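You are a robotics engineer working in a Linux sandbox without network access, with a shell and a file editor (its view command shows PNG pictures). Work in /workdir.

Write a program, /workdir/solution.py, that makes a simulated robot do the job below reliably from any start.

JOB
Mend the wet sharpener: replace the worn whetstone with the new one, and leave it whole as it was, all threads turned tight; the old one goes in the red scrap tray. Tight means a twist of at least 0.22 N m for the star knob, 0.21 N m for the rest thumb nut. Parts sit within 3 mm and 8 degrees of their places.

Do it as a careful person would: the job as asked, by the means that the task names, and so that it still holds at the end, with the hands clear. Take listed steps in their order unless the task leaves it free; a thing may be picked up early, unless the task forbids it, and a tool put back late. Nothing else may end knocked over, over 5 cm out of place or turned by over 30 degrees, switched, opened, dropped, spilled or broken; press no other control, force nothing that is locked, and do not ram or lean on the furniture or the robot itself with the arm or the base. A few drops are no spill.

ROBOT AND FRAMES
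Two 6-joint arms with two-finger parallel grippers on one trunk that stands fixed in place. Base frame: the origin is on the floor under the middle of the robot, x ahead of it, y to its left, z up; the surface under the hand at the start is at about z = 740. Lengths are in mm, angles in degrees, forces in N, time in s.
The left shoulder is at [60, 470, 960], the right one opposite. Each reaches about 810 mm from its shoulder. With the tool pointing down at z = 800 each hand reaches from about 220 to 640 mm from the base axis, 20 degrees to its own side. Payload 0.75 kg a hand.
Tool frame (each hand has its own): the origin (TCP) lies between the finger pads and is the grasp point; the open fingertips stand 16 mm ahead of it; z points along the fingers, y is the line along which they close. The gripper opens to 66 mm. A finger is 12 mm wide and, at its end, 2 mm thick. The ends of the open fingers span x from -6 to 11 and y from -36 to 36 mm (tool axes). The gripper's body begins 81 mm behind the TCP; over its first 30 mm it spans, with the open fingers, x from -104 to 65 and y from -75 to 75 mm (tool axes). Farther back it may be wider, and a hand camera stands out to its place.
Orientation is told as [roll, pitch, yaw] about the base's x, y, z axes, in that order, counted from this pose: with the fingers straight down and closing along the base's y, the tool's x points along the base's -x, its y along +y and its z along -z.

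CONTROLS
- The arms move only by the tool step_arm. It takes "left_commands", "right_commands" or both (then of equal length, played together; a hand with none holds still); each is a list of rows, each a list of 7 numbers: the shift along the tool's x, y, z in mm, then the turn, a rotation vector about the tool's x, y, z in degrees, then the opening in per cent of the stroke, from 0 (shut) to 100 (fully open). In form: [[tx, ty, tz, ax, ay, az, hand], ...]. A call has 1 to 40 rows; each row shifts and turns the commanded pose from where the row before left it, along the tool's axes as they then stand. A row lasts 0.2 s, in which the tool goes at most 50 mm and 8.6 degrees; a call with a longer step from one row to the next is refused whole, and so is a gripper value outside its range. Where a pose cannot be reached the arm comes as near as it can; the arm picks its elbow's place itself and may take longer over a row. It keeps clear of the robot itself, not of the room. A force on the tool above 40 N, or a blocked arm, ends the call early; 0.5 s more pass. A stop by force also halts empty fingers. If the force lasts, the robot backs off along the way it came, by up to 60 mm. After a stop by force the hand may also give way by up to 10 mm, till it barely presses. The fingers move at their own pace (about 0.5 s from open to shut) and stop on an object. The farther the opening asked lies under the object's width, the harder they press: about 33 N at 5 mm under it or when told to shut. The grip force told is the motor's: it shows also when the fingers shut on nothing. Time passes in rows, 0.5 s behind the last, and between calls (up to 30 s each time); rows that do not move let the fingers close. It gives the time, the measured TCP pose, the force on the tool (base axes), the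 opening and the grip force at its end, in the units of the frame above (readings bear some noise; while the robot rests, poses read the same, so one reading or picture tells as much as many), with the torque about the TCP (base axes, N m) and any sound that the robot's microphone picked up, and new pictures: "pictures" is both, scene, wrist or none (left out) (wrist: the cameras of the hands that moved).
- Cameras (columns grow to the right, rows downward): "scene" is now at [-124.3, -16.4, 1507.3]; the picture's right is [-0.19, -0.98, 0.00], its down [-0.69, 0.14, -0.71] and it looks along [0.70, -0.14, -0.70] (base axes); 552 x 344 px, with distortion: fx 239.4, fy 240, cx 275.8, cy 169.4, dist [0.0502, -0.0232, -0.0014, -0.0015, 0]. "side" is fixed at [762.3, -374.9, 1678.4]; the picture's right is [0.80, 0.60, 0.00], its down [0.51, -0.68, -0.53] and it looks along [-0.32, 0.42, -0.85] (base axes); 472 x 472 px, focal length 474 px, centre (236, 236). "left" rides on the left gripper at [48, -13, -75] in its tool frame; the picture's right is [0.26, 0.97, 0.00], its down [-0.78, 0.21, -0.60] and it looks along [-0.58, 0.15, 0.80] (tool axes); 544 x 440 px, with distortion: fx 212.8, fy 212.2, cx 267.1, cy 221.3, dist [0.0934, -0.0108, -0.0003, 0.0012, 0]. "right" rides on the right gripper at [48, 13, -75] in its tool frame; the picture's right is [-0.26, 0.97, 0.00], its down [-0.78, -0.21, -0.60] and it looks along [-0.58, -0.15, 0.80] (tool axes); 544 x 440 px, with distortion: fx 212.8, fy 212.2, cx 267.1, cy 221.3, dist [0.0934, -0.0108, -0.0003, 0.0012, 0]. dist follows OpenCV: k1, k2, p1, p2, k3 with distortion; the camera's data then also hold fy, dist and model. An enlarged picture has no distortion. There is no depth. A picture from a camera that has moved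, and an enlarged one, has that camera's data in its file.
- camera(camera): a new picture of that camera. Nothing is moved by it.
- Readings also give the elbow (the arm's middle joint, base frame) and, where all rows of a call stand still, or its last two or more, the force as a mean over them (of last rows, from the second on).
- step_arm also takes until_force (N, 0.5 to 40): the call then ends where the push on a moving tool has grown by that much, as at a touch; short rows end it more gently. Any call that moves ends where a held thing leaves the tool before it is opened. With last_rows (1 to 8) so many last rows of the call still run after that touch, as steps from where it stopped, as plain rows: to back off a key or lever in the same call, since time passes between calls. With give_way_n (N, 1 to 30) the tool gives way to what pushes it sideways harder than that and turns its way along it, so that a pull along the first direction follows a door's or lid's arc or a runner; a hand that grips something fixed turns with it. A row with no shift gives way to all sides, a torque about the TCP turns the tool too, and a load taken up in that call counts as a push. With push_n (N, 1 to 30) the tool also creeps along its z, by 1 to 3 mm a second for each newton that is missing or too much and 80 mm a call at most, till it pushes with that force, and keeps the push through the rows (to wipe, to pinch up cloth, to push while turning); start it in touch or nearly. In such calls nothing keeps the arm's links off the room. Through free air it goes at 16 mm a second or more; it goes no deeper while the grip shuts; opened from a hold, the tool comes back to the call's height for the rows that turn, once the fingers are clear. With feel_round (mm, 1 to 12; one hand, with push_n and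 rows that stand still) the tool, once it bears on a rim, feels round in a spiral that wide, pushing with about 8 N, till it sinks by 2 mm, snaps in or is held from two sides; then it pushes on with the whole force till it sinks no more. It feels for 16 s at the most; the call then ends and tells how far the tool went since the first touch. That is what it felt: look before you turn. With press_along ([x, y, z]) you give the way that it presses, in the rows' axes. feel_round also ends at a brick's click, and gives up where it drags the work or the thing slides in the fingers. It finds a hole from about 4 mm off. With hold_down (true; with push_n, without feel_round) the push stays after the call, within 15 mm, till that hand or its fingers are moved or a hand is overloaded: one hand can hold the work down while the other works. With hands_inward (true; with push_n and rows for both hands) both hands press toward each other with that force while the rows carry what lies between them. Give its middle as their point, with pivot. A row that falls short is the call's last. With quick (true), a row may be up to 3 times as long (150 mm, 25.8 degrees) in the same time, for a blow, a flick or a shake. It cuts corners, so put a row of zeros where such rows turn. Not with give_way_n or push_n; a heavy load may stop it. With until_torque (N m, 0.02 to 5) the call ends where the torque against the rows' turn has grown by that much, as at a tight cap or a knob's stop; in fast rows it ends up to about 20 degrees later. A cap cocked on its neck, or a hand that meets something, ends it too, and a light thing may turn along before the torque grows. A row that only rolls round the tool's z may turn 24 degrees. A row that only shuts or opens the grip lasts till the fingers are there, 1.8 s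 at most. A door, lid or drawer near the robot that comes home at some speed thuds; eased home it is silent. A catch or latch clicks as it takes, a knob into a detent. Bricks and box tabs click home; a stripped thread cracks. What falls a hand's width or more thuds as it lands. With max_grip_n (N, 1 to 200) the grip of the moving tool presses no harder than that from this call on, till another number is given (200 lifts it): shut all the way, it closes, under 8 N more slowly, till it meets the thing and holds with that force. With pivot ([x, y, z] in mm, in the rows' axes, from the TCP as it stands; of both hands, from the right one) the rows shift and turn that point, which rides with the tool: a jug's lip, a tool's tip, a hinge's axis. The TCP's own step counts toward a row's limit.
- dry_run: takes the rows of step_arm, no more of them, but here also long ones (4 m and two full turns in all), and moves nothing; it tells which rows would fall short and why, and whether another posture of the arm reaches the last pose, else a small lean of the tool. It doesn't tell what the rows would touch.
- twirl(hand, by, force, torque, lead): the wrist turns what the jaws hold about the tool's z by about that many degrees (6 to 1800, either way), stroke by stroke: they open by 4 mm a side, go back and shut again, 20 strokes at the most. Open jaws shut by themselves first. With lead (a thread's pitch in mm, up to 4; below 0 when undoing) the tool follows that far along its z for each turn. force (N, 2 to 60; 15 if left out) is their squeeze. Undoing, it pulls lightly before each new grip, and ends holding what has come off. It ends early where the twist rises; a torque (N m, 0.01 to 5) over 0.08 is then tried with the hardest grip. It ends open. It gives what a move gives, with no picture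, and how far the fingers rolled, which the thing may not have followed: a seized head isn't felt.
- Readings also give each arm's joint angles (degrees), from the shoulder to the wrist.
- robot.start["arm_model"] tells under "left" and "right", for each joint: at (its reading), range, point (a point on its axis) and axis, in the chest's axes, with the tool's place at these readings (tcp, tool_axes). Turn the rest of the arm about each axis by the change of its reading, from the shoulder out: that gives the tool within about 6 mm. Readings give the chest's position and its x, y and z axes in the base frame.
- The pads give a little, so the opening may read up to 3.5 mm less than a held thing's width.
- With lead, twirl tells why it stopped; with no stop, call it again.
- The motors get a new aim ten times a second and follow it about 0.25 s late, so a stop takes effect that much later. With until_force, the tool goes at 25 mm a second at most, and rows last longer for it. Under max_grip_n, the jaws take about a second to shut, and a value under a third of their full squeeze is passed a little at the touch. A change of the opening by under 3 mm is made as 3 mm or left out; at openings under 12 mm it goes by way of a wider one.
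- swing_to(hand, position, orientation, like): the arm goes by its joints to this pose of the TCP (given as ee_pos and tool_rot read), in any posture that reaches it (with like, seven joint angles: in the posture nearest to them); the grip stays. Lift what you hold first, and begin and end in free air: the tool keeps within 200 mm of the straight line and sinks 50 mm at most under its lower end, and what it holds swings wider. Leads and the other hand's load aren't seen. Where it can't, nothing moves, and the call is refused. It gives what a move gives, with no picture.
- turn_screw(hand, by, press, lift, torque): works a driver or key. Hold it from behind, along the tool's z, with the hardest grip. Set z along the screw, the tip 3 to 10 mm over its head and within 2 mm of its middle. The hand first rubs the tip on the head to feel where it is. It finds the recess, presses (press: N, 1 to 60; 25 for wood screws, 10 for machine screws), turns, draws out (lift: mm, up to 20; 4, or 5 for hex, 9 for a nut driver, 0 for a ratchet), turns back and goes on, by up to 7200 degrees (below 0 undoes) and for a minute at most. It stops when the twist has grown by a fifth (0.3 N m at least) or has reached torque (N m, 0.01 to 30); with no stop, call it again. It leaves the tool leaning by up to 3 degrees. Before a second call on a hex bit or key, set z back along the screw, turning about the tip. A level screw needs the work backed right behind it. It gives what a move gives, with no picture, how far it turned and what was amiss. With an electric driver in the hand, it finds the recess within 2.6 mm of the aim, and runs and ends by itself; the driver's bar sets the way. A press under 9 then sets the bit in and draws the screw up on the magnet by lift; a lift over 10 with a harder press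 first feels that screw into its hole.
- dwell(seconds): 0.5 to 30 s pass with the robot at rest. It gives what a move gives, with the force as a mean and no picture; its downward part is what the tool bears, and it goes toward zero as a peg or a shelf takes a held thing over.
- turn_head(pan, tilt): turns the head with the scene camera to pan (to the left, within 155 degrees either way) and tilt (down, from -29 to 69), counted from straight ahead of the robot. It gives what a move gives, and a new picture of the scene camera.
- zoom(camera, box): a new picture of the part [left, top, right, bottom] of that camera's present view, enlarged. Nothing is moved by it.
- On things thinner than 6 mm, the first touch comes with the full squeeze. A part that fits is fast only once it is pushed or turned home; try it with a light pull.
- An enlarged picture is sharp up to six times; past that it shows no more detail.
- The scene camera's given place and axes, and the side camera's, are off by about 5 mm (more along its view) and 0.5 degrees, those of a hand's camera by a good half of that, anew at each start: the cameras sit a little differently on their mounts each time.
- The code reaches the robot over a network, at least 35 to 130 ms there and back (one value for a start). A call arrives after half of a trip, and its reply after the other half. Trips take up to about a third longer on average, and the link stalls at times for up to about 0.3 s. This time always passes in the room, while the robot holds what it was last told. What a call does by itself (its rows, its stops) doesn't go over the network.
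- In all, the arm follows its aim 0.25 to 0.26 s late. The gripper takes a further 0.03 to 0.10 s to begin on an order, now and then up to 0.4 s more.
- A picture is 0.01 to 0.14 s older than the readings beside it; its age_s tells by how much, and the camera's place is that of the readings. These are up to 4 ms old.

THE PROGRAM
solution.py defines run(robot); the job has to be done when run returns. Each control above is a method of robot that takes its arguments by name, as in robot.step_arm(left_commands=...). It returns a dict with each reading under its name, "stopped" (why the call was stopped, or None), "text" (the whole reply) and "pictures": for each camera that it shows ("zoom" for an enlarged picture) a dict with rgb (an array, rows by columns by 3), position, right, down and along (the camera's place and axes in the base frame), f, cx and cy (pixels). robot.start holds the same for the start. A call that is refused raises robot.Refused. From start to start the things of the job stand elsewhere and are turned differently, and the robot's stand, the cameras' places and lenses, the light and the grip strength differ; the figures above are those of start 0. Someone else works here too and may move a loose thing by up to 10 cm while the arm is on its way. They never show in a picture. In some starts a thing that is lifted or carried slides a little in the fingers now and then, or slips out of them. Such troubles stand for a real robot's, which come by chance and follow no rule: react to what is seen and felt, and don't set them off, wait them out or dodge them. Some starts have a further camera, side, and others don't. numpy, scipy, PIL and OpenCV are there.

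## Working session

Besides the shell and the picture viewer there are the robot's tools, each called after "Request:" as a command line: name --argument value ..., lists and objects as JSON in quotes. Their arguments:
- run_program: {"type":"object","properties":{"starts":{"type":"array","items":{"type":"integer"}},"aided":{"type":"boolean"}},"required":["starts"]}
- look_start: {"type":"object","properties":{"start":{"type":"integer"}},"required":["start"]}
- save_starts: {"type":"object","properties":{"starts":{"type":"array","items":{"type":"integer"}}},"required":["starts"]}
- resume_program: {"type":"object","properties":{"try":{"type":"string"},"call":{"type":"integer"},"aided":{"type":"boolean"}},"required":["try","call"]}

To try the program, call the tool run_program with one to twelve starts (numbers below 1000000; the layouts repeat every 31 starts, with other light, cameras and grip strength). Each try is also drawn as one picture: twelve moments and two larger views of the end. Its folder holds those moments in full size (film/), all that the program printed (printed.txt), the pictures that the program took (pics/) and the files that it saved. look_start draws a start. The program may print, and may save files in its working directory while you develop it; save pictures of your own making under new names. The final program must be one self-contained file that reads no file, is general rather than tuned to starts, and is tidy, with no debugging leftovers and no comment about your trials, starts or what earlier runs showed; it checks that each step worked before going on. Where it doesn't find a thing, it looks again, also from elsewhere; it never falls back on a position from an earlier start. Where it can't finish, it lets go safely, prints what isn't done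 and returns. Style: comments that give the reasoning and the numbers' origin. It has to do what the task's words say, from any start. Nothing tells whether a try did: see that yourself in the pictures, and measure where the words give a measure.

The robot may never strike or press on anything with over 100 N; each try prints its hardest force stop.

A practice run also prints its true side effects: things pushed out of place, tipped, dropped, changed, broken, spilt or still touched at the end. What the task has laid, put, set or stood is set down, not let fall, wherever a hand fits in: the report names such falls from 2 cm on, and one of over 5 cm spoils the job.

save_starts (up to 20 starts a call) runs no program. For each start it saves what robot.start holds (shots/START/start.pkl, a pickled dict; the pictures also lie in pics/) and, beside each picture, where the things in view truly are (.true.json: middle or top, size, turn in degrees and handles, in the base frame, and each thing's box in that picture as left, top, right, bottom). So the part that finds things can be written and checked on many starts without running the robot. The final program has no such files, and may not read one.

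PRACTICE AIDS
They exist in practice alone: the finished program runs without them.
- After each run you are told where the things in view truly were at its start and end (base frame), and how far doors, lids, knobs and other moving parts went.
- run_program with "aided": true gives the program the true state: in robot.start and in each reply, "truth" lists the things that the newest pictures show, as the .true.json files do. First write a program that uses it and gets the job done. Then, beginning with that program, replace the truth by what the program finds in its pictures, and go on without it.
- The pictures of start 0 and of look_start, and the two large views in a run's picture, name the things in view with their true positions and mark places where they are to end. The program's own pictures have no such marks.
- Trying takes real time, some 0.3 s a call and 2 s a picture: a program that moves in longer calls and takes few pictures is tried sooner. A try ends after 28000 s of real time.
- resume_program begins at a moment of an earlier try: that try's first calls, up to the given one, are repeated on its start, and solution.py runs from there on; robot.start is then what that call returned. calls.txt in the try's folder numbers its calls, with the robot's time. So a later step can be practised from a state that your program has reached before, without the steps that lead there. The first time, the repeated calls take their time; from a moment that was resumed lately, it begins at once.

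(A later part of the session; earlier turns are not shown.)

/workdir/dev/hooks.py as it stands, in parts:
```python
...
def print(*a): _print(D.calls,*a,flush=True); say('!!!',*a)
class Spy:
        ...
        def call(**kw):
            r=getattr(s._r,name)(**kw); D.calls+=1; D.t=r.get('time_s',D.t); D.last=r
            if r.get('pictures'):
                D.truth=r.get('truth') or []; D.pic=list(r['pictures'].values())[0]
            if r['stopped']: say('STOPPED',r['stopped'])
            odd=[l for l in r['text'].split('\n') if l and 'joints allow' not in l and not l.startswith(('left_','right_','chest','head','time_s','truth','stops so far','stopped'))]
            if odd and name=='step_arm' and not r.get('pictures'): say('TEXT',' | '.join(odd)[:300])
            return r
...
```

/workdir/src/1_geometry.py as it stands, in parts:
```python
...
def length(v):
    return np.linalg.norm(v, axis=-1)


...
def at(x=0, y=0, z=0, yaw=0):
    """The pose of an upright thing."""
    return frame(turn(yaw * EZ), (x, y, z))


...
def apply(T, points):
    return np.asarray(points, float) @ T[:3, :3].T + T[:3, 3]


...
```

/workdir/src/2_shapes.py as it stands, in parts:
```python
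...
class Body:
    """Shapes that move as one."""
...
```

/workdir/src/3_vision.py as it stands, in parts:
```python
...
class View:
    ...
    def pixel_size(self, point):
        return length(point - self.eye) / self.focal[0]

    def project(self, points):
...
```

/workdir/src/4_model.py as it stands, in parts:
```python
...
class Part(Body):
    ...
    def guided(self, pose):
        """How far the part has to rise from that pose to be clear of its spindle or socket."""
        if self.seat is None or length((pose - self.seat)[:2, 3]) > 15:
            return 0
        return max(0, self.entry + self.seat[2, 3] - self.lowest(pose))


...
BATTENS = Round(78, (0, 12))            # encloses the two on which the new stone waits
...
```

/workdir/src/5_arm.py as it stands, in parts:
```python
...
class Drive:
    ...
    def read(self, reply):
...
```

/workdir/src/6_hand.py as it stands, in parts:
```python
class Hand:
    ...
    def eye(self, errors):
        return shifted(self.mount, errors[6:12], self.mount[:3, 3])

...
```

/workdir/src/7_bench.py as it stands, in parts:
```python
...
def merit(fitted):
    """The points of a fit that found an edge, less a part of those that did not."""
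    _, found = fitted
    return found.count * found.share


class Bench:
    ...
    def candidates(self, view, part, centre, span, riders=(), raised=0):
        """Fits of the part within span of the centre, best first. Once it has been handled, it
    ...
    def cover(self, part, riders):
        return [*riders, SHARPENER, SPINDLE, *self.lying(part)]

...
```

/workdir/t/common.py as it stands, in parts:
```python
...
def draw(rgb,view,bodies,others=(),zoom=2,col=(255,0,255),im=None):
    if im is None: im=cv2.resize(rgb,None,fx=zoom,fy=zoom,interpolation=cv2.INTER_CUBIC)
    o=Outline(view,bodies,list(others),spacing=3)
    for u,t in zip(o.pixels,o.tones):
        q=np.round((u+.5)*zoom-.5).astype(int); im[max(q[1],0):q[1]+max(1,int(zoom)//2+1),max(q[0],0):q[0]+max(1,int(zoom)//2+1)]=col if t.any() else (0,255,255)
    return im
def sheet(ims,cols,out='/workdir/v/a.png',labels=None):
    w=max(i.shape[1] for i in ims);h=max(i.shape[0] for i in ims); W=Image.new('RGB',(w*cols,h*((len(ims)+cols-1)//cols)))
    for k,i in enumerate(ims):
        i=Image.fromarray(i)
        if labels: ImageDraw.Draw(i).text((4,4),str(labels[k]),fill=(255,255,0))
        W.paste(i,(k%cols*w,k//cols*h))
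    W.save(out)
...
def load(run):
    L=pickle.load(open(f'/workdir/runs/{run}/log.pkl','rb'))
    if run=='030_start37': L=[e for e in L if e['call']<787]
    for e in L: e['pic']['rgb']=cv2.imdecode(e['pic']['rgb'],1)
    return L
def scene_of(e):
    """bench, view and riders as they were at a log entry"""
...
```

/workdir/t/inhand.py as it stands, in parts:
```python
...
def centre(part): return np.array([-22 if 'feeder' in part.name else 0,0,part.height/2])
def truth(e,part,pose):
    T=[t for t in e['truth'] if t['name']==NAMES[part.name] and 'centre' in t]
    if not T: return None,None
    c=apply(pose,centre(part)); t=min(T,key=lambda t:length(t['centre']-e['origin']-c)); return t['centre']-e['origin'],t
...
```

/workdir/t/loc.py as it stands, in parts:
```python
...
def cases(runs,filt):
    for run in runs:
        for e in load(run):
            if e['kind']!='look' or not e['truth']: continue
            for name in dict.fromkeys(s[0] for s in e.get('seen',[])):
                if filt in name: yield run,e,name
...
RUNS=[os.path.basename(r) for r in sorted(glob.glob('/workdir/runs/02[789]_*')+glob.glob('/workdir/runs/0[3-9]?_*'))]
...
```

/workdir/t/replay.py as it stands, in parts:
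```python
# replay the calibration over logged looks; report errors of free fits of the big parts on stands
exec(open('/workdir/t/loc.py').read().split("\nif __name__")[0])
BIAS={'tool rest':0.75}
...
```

```bash
cd /workdir; cat t/inhand.py | head -30; cat t/moved.py; grep -n "UNSEEN\|!!!" runs/03[01]_*/dbg.txt | grep -v END | cut -c1-220
```

```text
# true place of held parts in the (believed) tool frame against the pose believed at the grip
exec(open('/workdir/t/common.py').read())
NAMES={'drip feeder':'drip feeder','left thumb nut':'rest thumb nut','right thumb nut':'rest thumb nut','tool rest':'tool rest','star knob':'star knob','stone flange':'stone flange','worn stone':'worn whetstone','new stone':'new whetstone','scrap tray':'red scrap tray'}
P={p.name:p for p in Bench(None).parts}
def centre(part): return np.array([-22 if 'feeder' in part.name else 0,0,part.height/2])
def truth(e,part,pose):
    T=[t for t in e['truth'] if t['name']==NAMES[part.name] and 'centre' in t]
    if not T: return None,None
    c=apply(pose,centre(part)); t=min(T,key=lambda t:length(t['centre']-e['origin']-c)); return t['centre']-e['origin'],t
if __name__=='__main__':
  for run in sys.argv[1:]:
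    first=None; out=[]
    for e in load(run):
        if not e.get('held'): first=None; continue
        p=P[e['held']]
        new=first is None
        if new: first=e['inhand']
        c,t=truth(e,p,e['tool']@e['inhand'])
        if c is None: continue
        true=apply(inverse(e['tool']),c); d=true-apply(first,centre(p)); f=apply(e.get('inhand2',e['inhand']),centre(p))-true
        if new: out.append(f"{e['call']} {p.name[:12]:12s} true-grip {d.round(1)} tilt {t['tilt']} fit-true {f.round(1)}")
    print(run); print('  '+'\n  '.join(out))
# offline: any_moved on logged looks with a held part low over the board
exec(open('/workdir/t/common.py').read())
for run in sys.argv[1:]:
  for e in load(run):
    if e.get('held') and e['tool'][2,3]<80:
        b,v,P,riders=scene_of(e); held=P[e['held']]; place=riders[1].pose.copy(); place[2,3]=0
        fits=[]; old=Bench.accept
        def acc(part,pose,found,*a): ok=old(part,pose,found,*a); fits.append((part.name[:4],round(found.share,2),found.count,ok,pose[:3,3].round())); return ok
        b.accept=acc; t0=time.time(); r=b.any_moved(v,place,held,riders); print(run,e['call'],e['held'],r,round(time.time()-t0,1),fits)
runs/030_start32/dbg.txt:37:  42   UNSEEN scrap tray 1.0 11 [  70.83 -274.68    0.04] err [0.8 0.3 0. ] yaw 89.9/0.0 tilt 0.1/0
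runs/030_start32/dbg.txt:38:  42   UNSEEN scrap tray 1.0 26 [ 106.   -275.7     0.09] err [36.  -0.8  0.1] yaw -0.3/0.0 tilt 0.4/0 BAD
runs/030_start32/dbg.txt:96: 218 !!! Trying to take off the right thumb nut: stopped in row 7 (right hand): the held thing left the tool; the commanded pose is now the measured one.
runs/030_start32/dbg.txt:113: 240   UNSEEN scrap tray 0.0 0 [  70.98 -273.65    0.  ] err [ 1.   1.3 -0. ] yaw 91.2/0.0 tilt 0.0/0
runs/030_start32/dbg.txt:114: 240   UNSEEN scrap tray 0.27 3 [  57.26 -340.1     0.01] err [-12.7 -65.3   0. ] yaw 19.1/0.0 tilt 0.9/0 BAD
runs/030_start32/dbg.txt:208: 412 !!! Giving up: neither hand can bring the new stone to its place. Not done: fit the new stone; fit the stone flange; fit and tighten the star knob; fit the tool rest; fit and tighten the
runs/030_start33/dbg.txt:71: 143   UNSEEN new stone 0.0 0 [ 91.07 272.44  12.  ] err [ 6.1 -2.6  0. ] yaw -0.0/0.0 tilt 0.0/0 BAD
runs/030_start33/dbg.txt:72: 143   UNSEEN new stone 1.0 9 [ 82.61 276.22  12.01] err [-2.5  1.   0. ] yaw -0.0/0.0 tilt 1.5/0
runs/030_start33/dbg.txt:123: 265   UNSEEN scrap tray 0.36 10 [  69.44 -269.42    0.03] err [-0.6  5.6  0. ] yaw 86.0/0.0 tilt 0.1/0 BAD
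runs/030_start33/dbg.txt:124: 265   UNSEEN scrap tray 0.78 7 [  84.98 -330.67   -1.15] err [ 15.7 -56.3  -1.2] yaw 9.1/0.0 tilt 4.9/0 BAD
runs/030_start33/dbg.txt:171: 390   UNSEEN scrap tray 0.0 0 [  73.7 -275.4    0. ] err [ 3.7 -0.4  0. ] yaw 89.9/0.0 tilt 0.0/0
runs/030_start33/dbg.txt:172: 390   UNSEEN scrap tray 0.0 0 [  -2.69 -321.24    0.  ] err [-72.7 -46.2   0. ] yaw 64.0/0.0 tilt 0.0/0 BAD
runs/030_start33/dbg.txt:309: 640   UNSEEN right thumb nut 0.0 0 [ -99.1  -279.75    0.  ] err [-19.1 -34.8   0. ] yaw 15.0/1.0 tilt 0.0/0 BAD
runs/030_start33/dbg.txt:311: 642   UNSEEN right thumb nut 0.16 6 [ -89.78 -266.47    0.03] err [ -9.8 -21.5   0. ] yaw 15.0/1.0 tilt 0.0/0 BAD
runs/030_start33/dbg.txt:356: 741 !!! Trying to fit and tighten the right thumb nut: it is not tight on its seat.
runs/030_start36/dbg.txt:97: 218   UNSEEN scrap tray 0.0 0 [  68.81 -274.7     0.  ] err [-1.2  0.3  0. ] yaw -0.1/0.0 tilt 0.0/0
runs/030_start36/dbg.txt:98: 218   UNSEEN scrap tray 0.0 0 [  19.06 -353.2     0.  ] err [-50.9 -78.2   0. ] yaw 80.0/0.0 tilt 0.0/0 BAD
runs/030_start36/dbg.txt:214: 422   UNSEEN new stone 0.06 15 [-45.68 207.35   0.31] err [-12.7 -21.6   0.3] yaw 15.2/16.0 tilt 0.4/0 BAD
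runs/030_start36/dbg.txt:216: 424   UNSEEN new stone 0.05 9 [-36.07 208.11   0.01] err [ -3.1 -20.9   0. ] yaw 15.2/16.0 tilt 0.3/0 BAD
runs/030_start36/dbg.txt:251: 465 !!! Trying to fit the stone flange: stopped in row 9 (right hand): the held thing left the tool; the commanded pose is now the measured one.
runs/030_start37/dbg.txt:98: 242   UNSEEN scrap tray 0.0 0 [  70.11 -280.23    0.  ] err [ 0.1 -5.2  0. ] yaw 85.5/0.0 tilt 0.0/0 BAD
runs/030_start37/dbg.txt:99: 242   UNSEEN scrap tray 0.0 0 [  59.36 -297.73    0.  ] err [-10.6 -22.7   0. ] yaw 16.0/0.0 tilt 0.0/0 BAD
runs/030_start37/dbg.txt:119: 269   UNSEEN scrap tray 1.0 11 [  76.14 -277.23   -3.44] err [ 6.1 -2.2 -3.4] yaw 89.7/0.0 tilt 0.2/0 BAD
runs/030_start37/dbg.txt:120: 269   UNSEEN scrap tray 0.65 11 [  66.95 -273.35    0.44] err [-3.2  2.1  0.4] yaw 85.9/0.0 tilt 2.3/0
runs/030_start37/dbg.txt:349: 720 !!! Trying to fit and tighten the right thumb nut: it is not tight on its seat.
runs/030_start37/dbg.txt:364: 743 !!! Trying to fit and tighten the right thumb nut: it is not tight on its seat.
runs/030_start37/dbg.txt:463: 943 !!! Trying to fit and tighten the left thumb nut: it does not go down into its place.
runs/030_start37/dbg.txt:554:1127 !!! Trying to fit and tighten the left thumb nut: it does not go down into its place.
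runs/030_start37/dbg.txt:648:1325 !!! Trying to fit and tighten the left thumb nut: it does not go down into its place.
runs/030_start37/dbg.txt:740:1488 !!! Trying to fit and tighten the left thumb nut: it does not go down into its place.
runs/030_start37/dbg.txt:828:1633 !!! Trying to fit and tighten the left thumb nut: it does not go down into its place.
runs/030_start37/dbg.txt:917:1774 !!! Trying to fit and tighten the left thumb nut: it does not go down into its place.
runs/030_start37/dbg.txt:918:1774 !!! Giving up: no attempt worked. Not done: fit and tighten the left thumb nut; fit the drip feeder.
runs/030_start41/dbg.txt:96: 227   UNSEEN scrap tray 0.0 0 [  72.07 -274.42    0.  ] err [2.1 0.6 0. ] yaw 89.7/0.0 tilt 0.0/0
runs/030_start41/dbg.txt:97: 227   UNSEEN scrap tray 0.0 0 [  54.32 -361.17    0.  ] err [-15.7 -86.2   0. ] yaw 80.0/0.0 tilt 0.0/0 BAD
runs/030_start41/dbg.txt:358: 742 !!! Trying to fit and tighten the right thumb nut: it is not tight on its seat.
runs/030_start41/dbg.txt:373: 768 !!! Trying to fit and tighten the right thumb nut: it is not tight on its seat.
runs/030_start43/dbg.txt:37:  44   UNSEEN scrap tray 1.0 10 [  72.64 -274.95    0.04] err [2.6 0.  0. ] yaw 89.8/0.0 tilt 0.1/0
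runs/030_start43/dbg.txt:38:  44   UNSEEN scrap tray 0.95 42 [  69.52 -275.22    0.01] err [-0.6 -0.4  0. ] yaw -0.2/0.0 tilt 1.0/0
runs/030_start43/dbg.txt:118: 242   UNSEEN scrap tray 1.0 11 [  71.05 -273.48   -0.1 ] err [ 1.   1.5 -0.1] yaw 92.3/0.0 tilt 0.1/0
runs/030_start43/dbg.txt:119: 242   UNSEEN scrap tray 0.62 5 [  89.76 -321.05   -0.68] err [ 20.3 -46.7  -0.7] yaw 17.0/0.0 tilt 4.4/0 BAD
runs/030_start43/dbg.txt:334: 686 !!! Trying to fit and tighten the right thumb nut: it is not tight on its seat.
runs/030_start44/dbg.txt:38:  46   UNSEEN new stone 0.0 0 [ 85.1 275.4  12. ] err [0.1 0.4 0. ] yaw -0.0/0.0 tilt 0.0/0
runs/030_start44/dbg.txt:39:  46   UNSEEN new stone 0.12 8 [ 10.09 321.61  12.14] err [-75.   46.6   0.1] yaw -0.0/0.0 tilt 0.7/0 BAD
runs/030_start44/dbg.txt:284: 587   UNSEEN tool rest 0.19 44 [ -37.8  -279.78    0.23] err [ 22.2 -30.8   1. ] yaw 6.7/1.0 tilt 0.3/0 BAD
runs/030_start44/dbg.txt:286: 589   UNSEEN tool rest 0.32 55 [ -44.7  -274.14   -0.11] err [ 15.2 -25.1   0.6] yaw 0.6/1.0 tilt 0.3/0 BAD
runs/030_start44/dbg.txt:395: 801 !!! Trying to fit and tighten the right thumb nut: it is not tight on its seat.
runs/030_start45/dbg.txt:37:  50   UNSEEN scrap tray 1.0 11 [  65.8  -274.3    -0.06] err [-4.2  0.7 -0.1] yaw 90.3/0.0 tilt 0.3/0 BAD
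runs/030_start45/dbg.txt:38:  50   UNSEEN scrap tray 1.0 12 [  66.04 -275.06   -0.12] err [-3.9 -0.1 -0.1] yaw 0.9/0.0 tilt 0.6/0
runs/030_start45/dbg.txt:41:  51 !!! Trying to take off the drip feeder: stopped in row 10 (right hand): the held thing left the tool; the commanded pose is now the measured one.
runs/030_start45/dbg.txt:139: 347 !!! Trying to take off the star knob: stopped in row 11 (right hand): the arm was blocked (hand on something outside); the commanded pose is now the measured one.
runs/030_start45/dbg.txt:180: 421   UNSEEN scrap tray 0.0 0 [  70.02 -275.65    0.  ] err [ 0.  -0.7 -0. ] yaw 90.3/0.0 tilt 0.0/0
runs/030_start45/dbg.txt:181: 421   UNSEEN scrap tray 0.0 0 [   2.8  -321.49    0.  ] err [-67.2 -46.5   0. ] yaw 64.0/0.0 tilt 0.0/0 BAD
runs/030_start47/dbg.txt:37:  43   UNSEEN new stone 0.0 0 [ 85.02 275.36  12.  ] err [0.  0.4 0. ] yaw -0.0/0.0 tilt 0.0/0
runs/030_start47/dbg.txt:38:  43   UNSEEN new stone 0.04 3 [115.14 378.8    0.03] err [ 30.2 103.4 -12. ] yaw 0.0/0.0 tilt 2.1/0 BAD
runs/030_start47/dbg.txt:352: 699   UNSEEN left thumb nut 0.0 0 [-97.24 275.81   0.  ] err [-26.2  63.8   0. ] yaw -14.9/34.0 tilt 0.0/0 BAD
runs/030_start47/dbg.txt:354: 701   UNSEEN left thumb nut 0.16 6 [-94.54 271.37  -0.  ] err [-23.5  59.4  -0. ] yaw -14.9/34.0 tilt 0.1/0 BAD
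runs/030_start49/dbg.txt:279: 563 !!! Trying to fit and tighten the star knob: it is not tight on its seat.
runs/030_start51/dbg.txt:38:  45   UNSEEN new stone 1.0 11 [ 87.47 274.67  11.93] err [ 2.5 -0.3 -0.1] yaw -0.0/0.0 tilt 0.2/0
runs/030_start51/dbg.txt:39:  45   UNSEEN new stone 0.19 15 [ 66.77 332.89  10.97] err [-18.3  57.3  -1. ] yaw -0.0/0.0 tilt 3.3/0 BAD
runs/030_start52/dbg.txt:37:  44   UNSEEN scrap tray 1.0 13 [  71.55 -272.41   -0.04] err [ 1.5  2.6 -0. ] yaw 89.4/0.0 tilt 0.0/0
runs/030_start52/dbg.txt:38:  44   UNSEEN scrap tray 0.71 17 [  38.04 -270.61   -0.13] err [-31.9   4.5  -0.1] yaw 0.5/0.0 tilt 0.9/0 BAD
runs/030_start52/dbg.txt:67: 130   UNSEEN scrap tray 0.0 0 [  76.24 -270.7     0.  ] err [6.2 4.3 0. ] yaw 88.9/0.0 tilt 0.0/0 BAD
runs/030_start52/dbg.txt:68: 130   UNSEEN scrap tray 0.0 0 [  24.99 -360.45    0.  ] err [-45.  -85.5   0. ] yaw 80.0/0.0 tilt 0.0/0 BAD
runs/030_start52/dbg.txt:99: 225   UNSEEN scrap tray 0.0 0 [  77.74 -270.7     0.  ] err [7.7 4.3 0. ] yaw 92.9/0.0 tilt 0.0/0 BAD
runs/030_start52/dbg.txt:100: 225   UNSEEN scrap tray 0.0 0 [  63.49 -297.2     0.  ] err [ -6.5 -22.2   0. ] yaw 20.0/0.0 tilt 0.0/0 BAD
runs/030_start52/dbg.txt:120: 254   UNSEEN scrap tray 1.0 13 [  72.45 -276.48    0.08] err [ 2.4 -1.5  0.1] yaw 89.4/0.0 tilt 0.2/0
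runs/030_start52/dbg.txt:121: 254   UNSEEN scrap tray 0.5 10 [  72.11 -272.81    0.16] err [2.  2.3 0.2] yaw 88.6/0.0 tilt 0.8/0
runs/031_start53/dbg.txt:38:  43   UNSEEN new stone 0.0 0 [ 84.82 275.6   12.  ] err [-0.2  0.6  0. ] yaw -0.0/0.0 tilt 0.0/0
runs/031_start53/dbg.txt:39:  43   UNSEEN new stone 0.09 5 [ 31.22 332.47  12.09] err [-53.8  57.3   0.1] yaw 0.0/0.0 tilt 0.7/0 BAD
runs/031_start53/dbg.txt:306: 583   UNSEEN right thumb nut 0.0 0 [ -90.46 -271.66    0.  ] err [-7.5 79.3  0. ] yaw -14.8/-37.0 tilt 0.0/0 BAD
runs/031_start53/dbg.txt:308: 585   UNSEEN right thumb nut 0.11 4 [ -89.46 -271.34    0.02] err [-6.5 79.7  0. ] yaw -14.8/-37.0 tilt 0.0/0 BAD
runs/031_start54/dbg.txt:97: 234   UNSEEN scrap tray 0.92 11 [  69.57 -275.04    0.05] err [-0.4 -0.1  0.1] yaw 89.4/0.0 tilt 0.1/0
runs/031_start54/dbg.txt:98: 234   UNSEEN scrap tray 0.92 11 [  72.19 -273.64   -0.08] err [ 2.2  1.4 -0.1] yaw 0.2/0.0 tilt 0.2/0
runs/031_start54/dbg.txt:118: 261   UNSEEN scrap tray 1.0 11 [  69.91 -275.77    0.05] err [-0.1 -0.8  0.1] yaw 89.9/0.0 tilt 0.1/0
runs/031_start54/dbg.txt:119: 261   UNSEEN scrap tray 1.0 9 [  79.49 -330.98   -0.69] err [  9.9 -56.4  -0.7] yaw 6.3/0.0 tilt 2.8/0 BAD
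runs/031_start54/dbg.txt:353: 729 !!! Trying to fit and tighten the left thumb nut: stopped in row 6 (right hand): the held thing left the tool; the commanded pose is now the measured one.
runs/031_start56/dbg.txt:38:  43   UNSEEN new stone 0.0 0 [ 84.82 275.58  12.  ] err [-0.2  0.6  0. ] yaw -0.0/0.0 tilt 0.0/0
runs/031_start56/dbg.txt:39:  43   UNSEEN new stone 0.2 15 [ 70.97 332.41  11.46] err [-14.4  57.   -0.6] yaw -0.0/0.0 tilt 2.9/0 BAD
runs/031_start56/dbg.txt:301: 592   UNSEEN right thumb nut 0.0 0 [ -92.22 -272.19    0.  ] err [-10.2 -69.2   0. ] yaw 0.0/142.0 tilt 0.0/0 BAD
runs/031_start56/dbg.txt:303: 594   UNSEEN right thumb nut 0.22 8 [ -86.43 -270.5     0.15] err [ -4.4 -67.5   0.1] yaw 0.0/142.0 tilt 0.2/0 BAD
runs/031_start57/dbg.txt:37:  44   UNSEEN scrap tray 0.9 9 [  70.9  -276.4     0.02] err [ 0.9 -1.4  0. ] yaw 91.2/0.0 tilt 0.0/0
runs/031_start57/dbg.txt:38:  44   UNSEEN scrap tray 0.9 9 [ 113.67 -275.77    0.03] err [43.7 -0.8  0. ] yaw 1.9/0.0 tilt 0.3/0 BAD
runs/031_start57/dbg.txt:120: 258   UNSEEN scrap tray 1.0 10 [  71.6  -275.84    0.08] err [ 1.6 -0.8  0.1] yaw 89.9/0.0 tilt 0.2/0
runs/031_start57/dbg.txt:121: 258   UNSEEN scrap tray 1.0 8 [  85.9  -333.41   -0.84] err [ 16.4 -58.9  -0.9] yaw 9.6/0.0 tilt 3.8/0 BAD
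runs/031_start57/dbg.txt:169: 386   UNSEEN scrap tray 0.0 0 [  70.97 -275.83    0.  ] err [ 1.  -0.8 -0. ] yaw 89.8/0.0 tilt 0.0/0
runs/031_start57/dbg.txt:170: 386   UNSEEN scrap tray 0.0 0 [   4.39 -327.94    0.  ] err [-65.6 -52.9   0. ] yaw 64.0/0.0 tilt 0.0/0 BAD
runs/031_start59/dbg.txt:96: 219   UNSEEN scrap tray 1.0 13 [  71.36 -274.17    0.08] err [1.4 0.8 0.1] yaw 89.5/0.0 tilt 0.2/0
runs/031_start59/dbg.txt:97: 219   UNSEEN scrap tray 0.94 16 [  -1.98 -273.05   -0.08] err [-72.    2.   -0.1] yaw -0.3/0.0 tilt 0.2/0 BAD
runs/031_start59/dbg.txt:117: 248   UNSEEN scrap tray 1.0 12 [  71.6  -276.16    0.11] err [ 1.6 -1.2  0.1] yaw 90.3/0.0 tilt 0.1/0
runs/031_start59/dbg.txt:118: 248   UNSEEN scrap tray 1.0 10 [  89.82 -330.58   -1.38] err [ 20.7 -56.3  -1.4] yaw 12.7/0.0 tilt 5.9/0 BAD
runs/031_start59/dbg.txt:404: 827 !!! Trying to fit and tighten the left thumb nut: it is not tight on its seat.
runs/031_start59/dbg.txt:416: 847 !!! Trying to fit and tighten the left thumb nut: it does not come free.
runs/031_start60/dbg.txt:38:  44   UNSEEN new stone 0.0 0 [ 84.86 275.41  12.  ] err [-0.1  0.4  0. ] yaw -0.0/0.0 tilt 0.0/0
runs/031_start60/dbg.txt:39:  44   UNSEEN new stone 0.13 8 [ 35.23 329.05  11.48] err [-49.9  54.4  -0.5] yaw 0.0/0.0 tilt 1.8/0 BAD
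runs/031_start61/dbg.txt:37:  43   UNSEEN scrap tray 1.0 10 [  68.52 -274.66    0.12] err [-1.5  0.3  0.1] yaw -0.4/0.0 tilt 0.2/0
runs/031_start61/dbg.txt:38:  43   UNSEEN scrap tray 0.92 11 [  70.18 -267.46   -0.77] err [ 0.6  7.9 -0.8] yaw 4.9/0.0 tilt 3.1/0 BAD
runs/031_start61/dbg.txt:96: 215   UNSEEN scrap tray 0.0 0 [  68.61 -275.19    0.  ] err [-1.4 -0.2  0. ] yaw 0.2/0.0 tilt 0.0/0
runs/031_start61/dbg.txt:97: 215   UNSEEN scrap tray 0.0 0 [  98.86 -288.94    0.  ] err [ 28.9 -13.9   0. ] yaw 16.0/0.0 tilt 0.0/0 BAD
runs/031_start61/dbg.txt:117: 243   UNSEEN scrap tray 1.0 9 [  69.62 -275.34    0.11] err [-0.4 -0.3  0.1] yaw 0.2/0.0 tilt 0.3/0
runs/031_start61/dbg.txt:118: 243   UNSEEN scrap tray 0.0 0 [  93.81 -325.61    0.  ] err [ 23.8 -50.6   0. ] yaw 20.0/0.0 tilt 0.0/0 BAD
runs/031_start62/dbg.txt:38:  46   UNSEEN new stone 0.0 0 [ 85.09 275.49  12.  ] err [0.1 0.5 0. ] yaw -0.0/0.0 tilt 0.0/0
runs/031_start62/dbg.txt:39:  46   UNSEEN new stone 0.17 8 [ 84.06 328.4   11.35] err [-1.2 53.4 -0.6] yaw 0.0/0.0 tilt 1.5/0 BAD
runs/031_start63/dbg.txt:37:  48   UNSEEN scrap tray 1.0 10 [  71.21 -274.56    0.05] err [1.2 0.4 0.1] yaw 89.7/0.0 tilt 0.1/0
runs/031_start63/dbg.txt:38:  48   UNSEEN scrap tray 0.59 33 [  35.71 -275.25    1.04] err [-34.4  -0.3   1. ] yaw -0.3/0.0 tilt 0.8/0 BAD
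runs/031_start63/dbg.txt:41:  49 !!! Trying to take off the drip feeder: stopped in row 5 (right hand): the held thing left the tool; the commanded pose is now the measured one.
runs/031_start63/dbg.txt:96: 214   UNSEEN scrap tray 0.0 0 [  71.34 -275.94    0.  ] err [ 1.3 -0.9  0. ] yaw 89.5/0.0 tilt 0.0/0
runs/031_start63/dbg.txt:97: 214   UNSEEN scrap tray 0.0 0 [  93.34 -286.94    0.  ] err [ 23.3 -11.9   0. ] yaw 16.0/0.0 tilt 0.0/0 BAD
runs/031_start63/dbg.txt:360: 713 !!! Trying to fit and tighten the left thumb nut: stopped in row 9 (right hand): the held thing left the tool; the commanded pose is now the measured one.
runs/031_start63/dbg.txt:362: 716   UNSEEN left thumb nut 0.24 14 [ -82.19 -267.53  128.98] err [-45.   28.4 129. ] yaw 150.2/76.0 tilt 1.6/180 BAD
runs/031_start63/dbg.txt:364: 718   UNSEEN left thumb nut 0.0 0 [ -89.59 -270.49    0.  ] err [-52.6  25.5   0. ] yaw 150.2/76.0 tilt 0.0/180 BAD
runs/031_start63/dbg.txt:386: 748 !!! Trying to fit and tighten the left thumb nut: it does not sit in its place.
runs/031_start63/dbg.txt:407: 779 !!! Trying to fit and tighten the left thumb nut: it does not sit in its place.
runs/031_start63/dbg.txt:429: 816 !!! Trying to fit and tighten the left thumb nut: it does not sit in its place.
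runs/031_start63/dbg.txt:450: 848 !!! Trying to fit and tighten the left thumb nut: it does not sit in its place.
runs/031_start63/dbg.txt:472: 880 !!! Trying to fit and tighten the left thumb nut: it does not sit in its place.
runs/031_start63/dbg.txt:473: 880 !!! Giving up: no attempt worked. Not done: fit and tighten the left thumb nut; fit the drip feeder.
runs/031_start64/dbg.txt:40:  45 !!! Trying to take off the drip feeder: stopped in row 3 (right hand): the force on the tool passed its limit at 40 N (the readings are from after the stop); the commanded pose is now the
runs/031_start64/dbg.txt:177: 389   UNSEEN scrap tray 0.0 0 [  70.76 -275.72    0.  ] err [ 0.8 -0.7  0. ] yaw 89.8/0.0 tilt 0.0/0
runs/031_start64/dbg.txt:178: 389   UNSEEN scrap tray 0.0 0 [  -1.61 -316.25    0.  ] err [-71.6 -41.2   0. ] yaw 68.0/0.0 tilt 0.0/0 BAD
runs/031_start64/dbg.txt:196: 413 !!! Trying to put the worn stone in the scrap tray: stopped in row 8 (right hand): the held thing left the tool; the commanded pose is now the measured one.
runs/031_start64/dbg.txt:198: 416   UNSEEN worn stone 0.37 159 [ 0.87 -5.27 76.28] err [  5.7   3.6 -12.7] yaw 1.1/26.0 tilt 1.4/6 BAD
runs/031_start64/dbg.txt:201: 418 !!! Giving up: neither hand can bring the worn stone to its place. Not done: put the worn stone in the scrap tray; fit the new stone; fit the stone flange; fit and tighten the star knob;
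```

```bash
cd /workdir; cat > t/cand.py <<'E'
# cand.py RUN part span call... : candidates round the true place on logged looks
exec(open('/workdir/t/inhand.py').read().split("if __name__")[0])
def cand(run,name,span,calls,L=None,show=False):
    L=L or {e['call']:e for e in load(run)}; ims=[]
    for c in calls:
        e=L[c]; b,v,Q,riders=scene_of(e); p=Q[name]; tc,t=truth(e,p,p.pose)
        if tc is None: print(c,'no truth'); continue
        t0=time.time(); fits=b.candidates(v,p,tc+(4,-3,0),2*[span],riders)
        print(run,c,'true',tc.round(0),t['yaw'],t['tilt'],'eye',v.eye.round(),'cpu %.1f'%(time.time()-t0))
        seen=[]
        for pose,f in fits:
            a=np.degrees(np.arccos(np.clip(pose[2,2],-1,1))); err=apply(pose,centre(p))-tc
            if any(abs(a-x)<20 and length(err-y)<4 for x,y in seen): continue
            seen.append((a,err)); print(f'      merit {merit((pose,f)):.0f} share {f.share:.2f} n {f.count} tilt {a:.0f} err {err.round(1)}')
            if len(seen)>2: break
        if show and fits: p.pose=fits[0][0]; ims.append(draw(e['pic']['rgb'],v,[p],b.cover(p,riders),zoom=1.5))
    if ims: sheet(ims,2,labels=calls)
if __name__=='__main__': cand(sys.argv[1],sys.argv[2],float(sys.argv[3]),list(map(int,sys.argv[4:])),show=True)
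E
export OMP_NUM_THREADS=1; python t/cand.py 031_start63 "left thumb nut" 20 716 718 721 725 748 756;  python t/cand.py 031_start63 "left thumb nut" 110 716 718; python t/cand.py 031_start64 "worn stone" 20 416 418;
```

```text
031_start63 716 true [ -37. -296.    8.] -14.0 180 eye [-121. -297.  225.] cpu 0.7
      merit 43 share 1.00 n 43 tilt 1 err [-0.7 -0.8 -0. ]
      merit 33 share 0.72 n 46 tilt 177 err [ 0.6 -0.8 -0.2]
      merit 30 share 0.76 n 39 tilt 88 err [ 0.9 -0.8  5.5]
031_start63 718 true [ -37. -296.    8.] -14.0 180 eye [-121. -296.  293.] cpu 0.4
      merit 38 share 1.00 n 38 tilt 0 err [-0.3 -0.7  0.4]
      merit 29 share 0.69 n 42 tilt 178 err [ 0.7 -0.7  0. ]
      merit 29 share 0.77 n 37 tilt 87 err [ 3.3 -0.8  5.5]
031_start63 721 true [ -37. -296.    8.] -14.0 180 eye [ -77. -284.  127.] cpu 0.9
      merit 58 share 0.83 n 70 tilt 179 err [-0.5 -1.1  1. ]
      merit 35 share 0.75 n 46 tilt 5 err [-1.  -0.8 -0.8]
      merit 28 share 0.59 n 47 tilt 89 err [-6.   0.6  5.2]
031_start63 725 true [ -37. -296.    8.] -14.0 180 eye [ -79. -283.  103.] cpu 1.1
      merit 59 share 0.80 n 74 tilt 177 err [-0.4 -1.   0.1]
      merit 40 share 0.76 n 53 tilt 8 err [-1.5 -0.5 -1.5]
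      merit 30 share 0.62 n 48 tilt 89 err [ 1.2 -1.5  2.9]
031_start63 748 true [-47.  96. 129.] -105.0 180 eye [-36. 134. 265.] cpu 0.7
      merit 37 share 0.68 n 55 tilt 176 err [0.7 3.1 9. ]
      merit 30 share 0.73 n 41 tilt 0 err [ 0.4 -0.9 -4.1]
      merit 27 share 0.59 n 46 tilt 91 err [ 5.3  1.8 16.5]
031_start63 756 true [-47.  96. 129.] -105.0 180 eye [-33. 124. 222.] cpu 1.3
      merit 57 share 0.89 n 64 tilt 0 err [ 0.4 -0.7 -4. ]
      merit 34 share 0.55 n 61 tilt 177 err [ 1.2  0.5 10.7]
      merit 31 share 0.52 n 59 tilt 177 err [ 4.   3.9 12.2]
031_start63 716 true [ -37. -296.    8.] -14.0 180 eye [-121. -297.  225.] cpu 4.4
      merit 43 share 1.00 n 43 tilt 1 err [-0.7 -0.8  0. ]
      merit 35 share 0.73 n 47 tilt 177 err [ 0.5 -0.8 -0.2]
      merit 32 share 0.80 n 40 tilt 89 err [0.8 0.  5.3]
031_start63 718 true [ -37. -296.    8.] -14.0 180 eye [-121. -296.  293.] cpu 2.6
      merit 38 share 1.00 n 38 tilt 1 err [-0.4 -0.7  0.5]
      merit 28 share 0.67 n 41 tilt 177 err [ 0.6 -0.7  0.1]
      merit 27 share 0.75 n 36 tilt 87 err [ 3.2 -0.8  5.7]
031_start64 416 true [-5. -9. 99.] -64.0 6 eye [-25. -87. 236.] cpu 8.2
      merit 454 share 1.00 n 455 tilt 5 err [-0.1  0.3 -0.4]
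      merit 135 share 0.56 n 241 tilt 12 err [ 2.1 -0.  -5.6]
      merit 48 share 0.32 n 149 tilt 24 err [-5.6  3.3  7.5]
031_start64 418 true [-5. -9. 99.] -64.0 6 eye [-24. -86. 293.] cpu 3.6
      merit 301 share 1.00 n 301 tilt 5 err [-0.4  0.6  0.1]
      merit 54 share 0.39 n 139 tilt 17 err [ 2.6 -9.8 23.3]
      merit 50 share 0.34 n 145 tilt 25 err [19.1 -2.8 11.5]
```

```bash
cd /workdir; cat > /tmp/v.py <<'E'
exec(open('/workdir/t/inhand.py').read().split("if __name__")[0])
L={e['call']:e for e in load('031_start63')}; ims=[];lab=[]
for c in (716,721,725,748,756,761,700,703,706):
    if c not in L: continue
    e=L[c]; b,v,Q,riders=scene_of(e); p=Q['left thumb nut']; tc,t=truth(e,p,p.pose)
    u=v.project(tc).round().astype(int); r=int(22/v.pixel_size(tc)); im=np.pad(e['pic']['rgb'],((r,r),(r,r),(0,0)))[u[1]:u[1]+2*r,u[0]:u[0]+2*r]
    ims.append(cv2.resize(im,(330,330),interpolation=cv2.INTER_CUBIC)); lab.append(f"{c} tilt {t['tilt']} d {length(v.eye-tc):.0f}")
sheet(ims,4,labels=lab); print([c for c in L if 680<c<790])
E
python /tmp/v.py
```

```text
[700, 703, 707, 716, 718, 721, 725, 733, 737, 748, 752, 756, 767, 769, 779, 783, 787]
```

View /workdir/v/a.png

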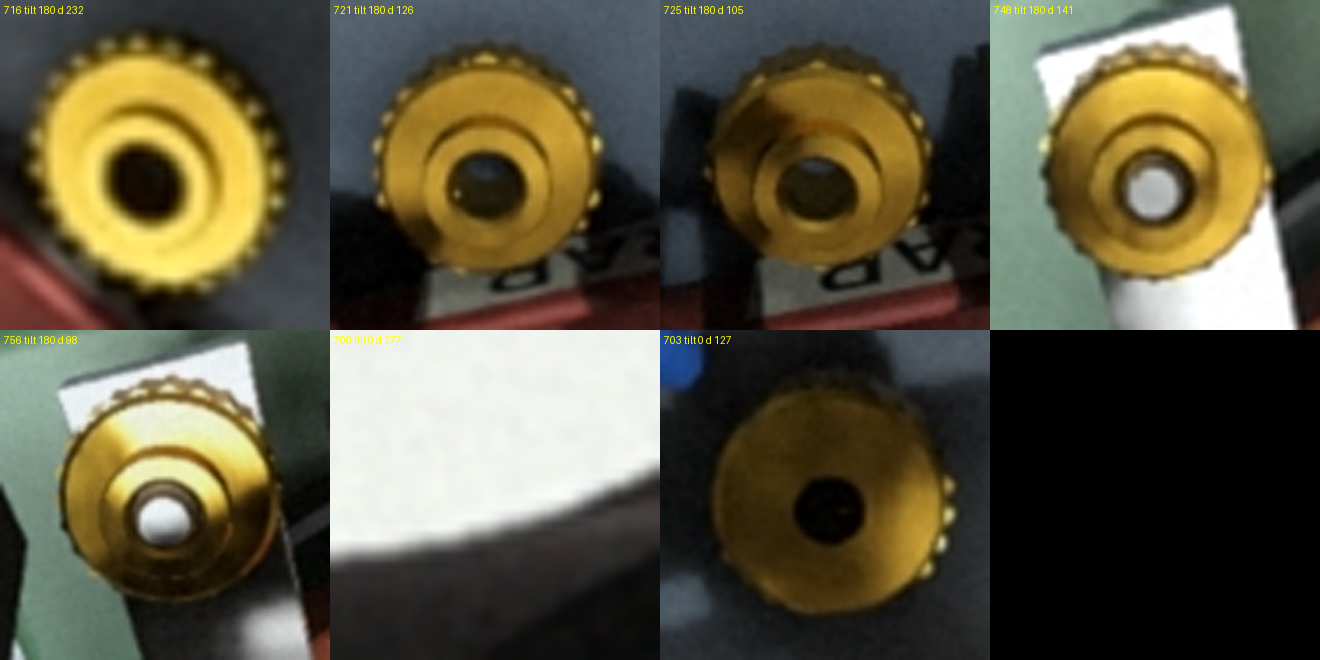

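```bash
cd /workdir; cat > t/attitude.py <<'E'
# attitude.py FILTER STRIDE: does candidates() keep upright parts upright?
exec(open('/workdir/t/loc.py').read().split("\nif __name__")[0])
R=defaultdict(list); rng=np.random.default_rng(0); k=0
for run in RUNS[::int(sys.argv[2])]:
  for _,e,name in cases([run],sys.argv[1]):
    if e['held'] or 'tray' in name: continue
    b,v,Q,riders=scene_of(e); p=Q[name]; c,t=truth(e,p,p.pose)
    if c is None or t['tilt']>3 or length(c-apply(p.pose,centre(p)))>12 or e['tool'][2,3]-c[2]<18: continue
    if p.guided(p.pose) and rng.random()<.7: continue
    if 'new' in name and c[2]<30 and c[2]>15: b.fixtures.append(Body([BATTENS],at(*c[:2])))
    kind=name.replace('left ','').replace('right ','')+(' seat' if p.guided(p.pose) else ' stand')
    t0=time.time(); fits=b.candidates(v,p,c+(*rng.normal(0,4,2),0),2*[20],riders); dt=time.time()-t0
    right=[f for f in fits if length(apply(f[0],centre(p))-c)<4 and f[0][2,2]>.99]; wrong=[f for f in fits if length(apply(f[0],centre(p))-c)>=4 or f[0][2,2]<=.99]
    a=merit(right[0]) if right else 0; w=merit(wrong[0]) if wrong else 0
    R[kind].append((a,w,dt))
    if a<1.15*w: print('  ',run,e['call'],kind,f'right {a:.0f} wrong {w:.0f} tilt {np.degrees(np.arccos(np.clip(wrong[0][0][2,2],-1,1))):.0f}',(apply(wrong[0][0],centre(p))-c).round(1),'d',round(length(v.eye-c)),flush=True)
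for k,r in R.items():
    r=np.array(r); print(k,len(r),'lost',(r[:,0]<r[:,1]).sum(),'median ratio %.2f'%np.median(r[:,1]/np.maximum(r[:,0],1)),'cpu %.1f'%r[:,2].mean(),flush=True)
E
export OMP_NUM_THREADS=1; (for f in nut knob; do timeout 270 python t/attitude.py $f 2; done > /tmp/a1.txt 2>&1 &); for f in feeder rest flange stone; do timeout 140 python t/attitude.py $f 5; done; cat /tmp/a1.txt
```

```text
   029_start1 34 drip feeder seat right 0 wrong 19 tilt 90 [ 4.9  0.8 23.5] d 112
   029_start9 23 drip feeder seat right 0 wrong 106 tilt 0 [0.5 0.2 4.9] d 194
   030_start41 908 drip feeder stand right 132 wrong 115 tilt 2 [-21.3 -21.9  -1.7] d 125
   030_start41 932 drip feeder seat right 0 wrong 22 tilt 88 [-11.8   6.2  23.2] d 197
   030_start49 829 drip feeder stand right 0 wrong 141 tilt 0 [22.4 22.9  0.7] d 119
   031_start55 775 drip feeder stand right 0 wrong 21 tilt 92 [-2.3 -0.3 11.2] d 116
   031_start60 24 drip feeder seat right 0 wrong 91 tilt 1 [-0.2  0.4  4. ] d 198
   027_start0 238 tool rest stand right 250 wrong 247 tilt 2 [-0.3 -0.8  4.4] d 134
stone flange stand 13 lost 0 median ratio 0.40 cpu 1.2
stone flange seat 4 lost 0 median ratio 0.53 cpu 1.5
   030_start37 769 thumb nut seat right 37 wrong 36 tilt 179 [-1.2 -1.8  9.6] d 129
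   030_start49 142 thumb nut seat right 39 wrong 35 tilt 179 [-1.   0.8  8.7] d 128
   030_start52 697 thumb nut stand right 43 wrong 46 tilt 2 [-0.8 -2.5  3.6] d 128
   031_start54 129 thumb nut seat right 25 wrong 33 tilt 176 [0.5 0.7 5.6] d 132
   031_start54 158 thumb nut seat right 53 wrong 54 tilt 1 [-1.5 -1.5  4.2] d 126
   031_start54 242 thumb nut stand right 44 wrong 43 tilt 2 [-2.9 -2.4  4.3] d 125
   031_start54 717 thumb nut stand right 48 wrong 42 tilt 173 [-0.  -0.5  2.4] d 126
   031_start56 193 thumb nut seat right 49 wrong 48 tilt 1 [-2.   0.5  4.4] d 124
   031_start60 703 thumb nut seat right 40 wrong 38 tilt 3 [-1.5 -1.7  4.1] d 124
   031_start62 145 thumb nut seat right 56 wrong 55 tilt 2 [-1.5 -1.5  4. ] d 130
   031_start64 231 thumb nut stand right 43 wrong 47 tilt 2 [-2.  -1.6  3.4] d 123
thumb nut stand 64 lost 2 median ratio 0.60 cpu 1.0
thumb nut seat 67 lost 2 median ratio 0.60 cpu 1.0
   027_start5 324 star knob seat right 44 wrong 43 tilt 1 [ 1.6  0.6 -4.2] d 132
   030_start37 534 star knob seat right 35 wrong 34 tilt 2 [ 1.5  0.1 -3.8] d 125
   030_start43 506 star knob seat right 45 wrong 44 tilt 1 [ 0.9  1.2 -3.9] d 119
   030_start49 321 star knob seat right 41 wrong 42 tilt 0 [ 1.9 -0.6 -4.5] d 124
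   030_start49 498 star knob seat right 41 wrong 41 tilt 1 [ 2.  -1.1 -4.3] d 123
   030_start52 333 star knob seat right 42 wrong 42 tilt 0 [ 1.6 -0.  -3.9] d 132
   031_start58 325 star knob seat right 40 wrong 41 tilt 2 [ 2.1  0.5 -4.6] d 130
   031_start58 518 star knob seat right 42 wrong 43 tilt 0 [ 1.6  0.5 -3.9] d 130
   031_start58 520 star knob seat right 43 wrong 44 tilt 1 [ 1.5  0.5 -3.7] d 124
   031_start58 586 star knob seat right 39 wrong 36 tilt 57 [3.  2.1 2. ] d 131
   031_start60 497 star knob seat right 43 wrong 42 tilt 0 [ 1.3  0.7 -4.4] d 133
star knob stand 34 lost 0 median ratio 0.64 cpu 2.3
star knob seat 31 lost 4 median ratio 0.76 cpu 2.5
```

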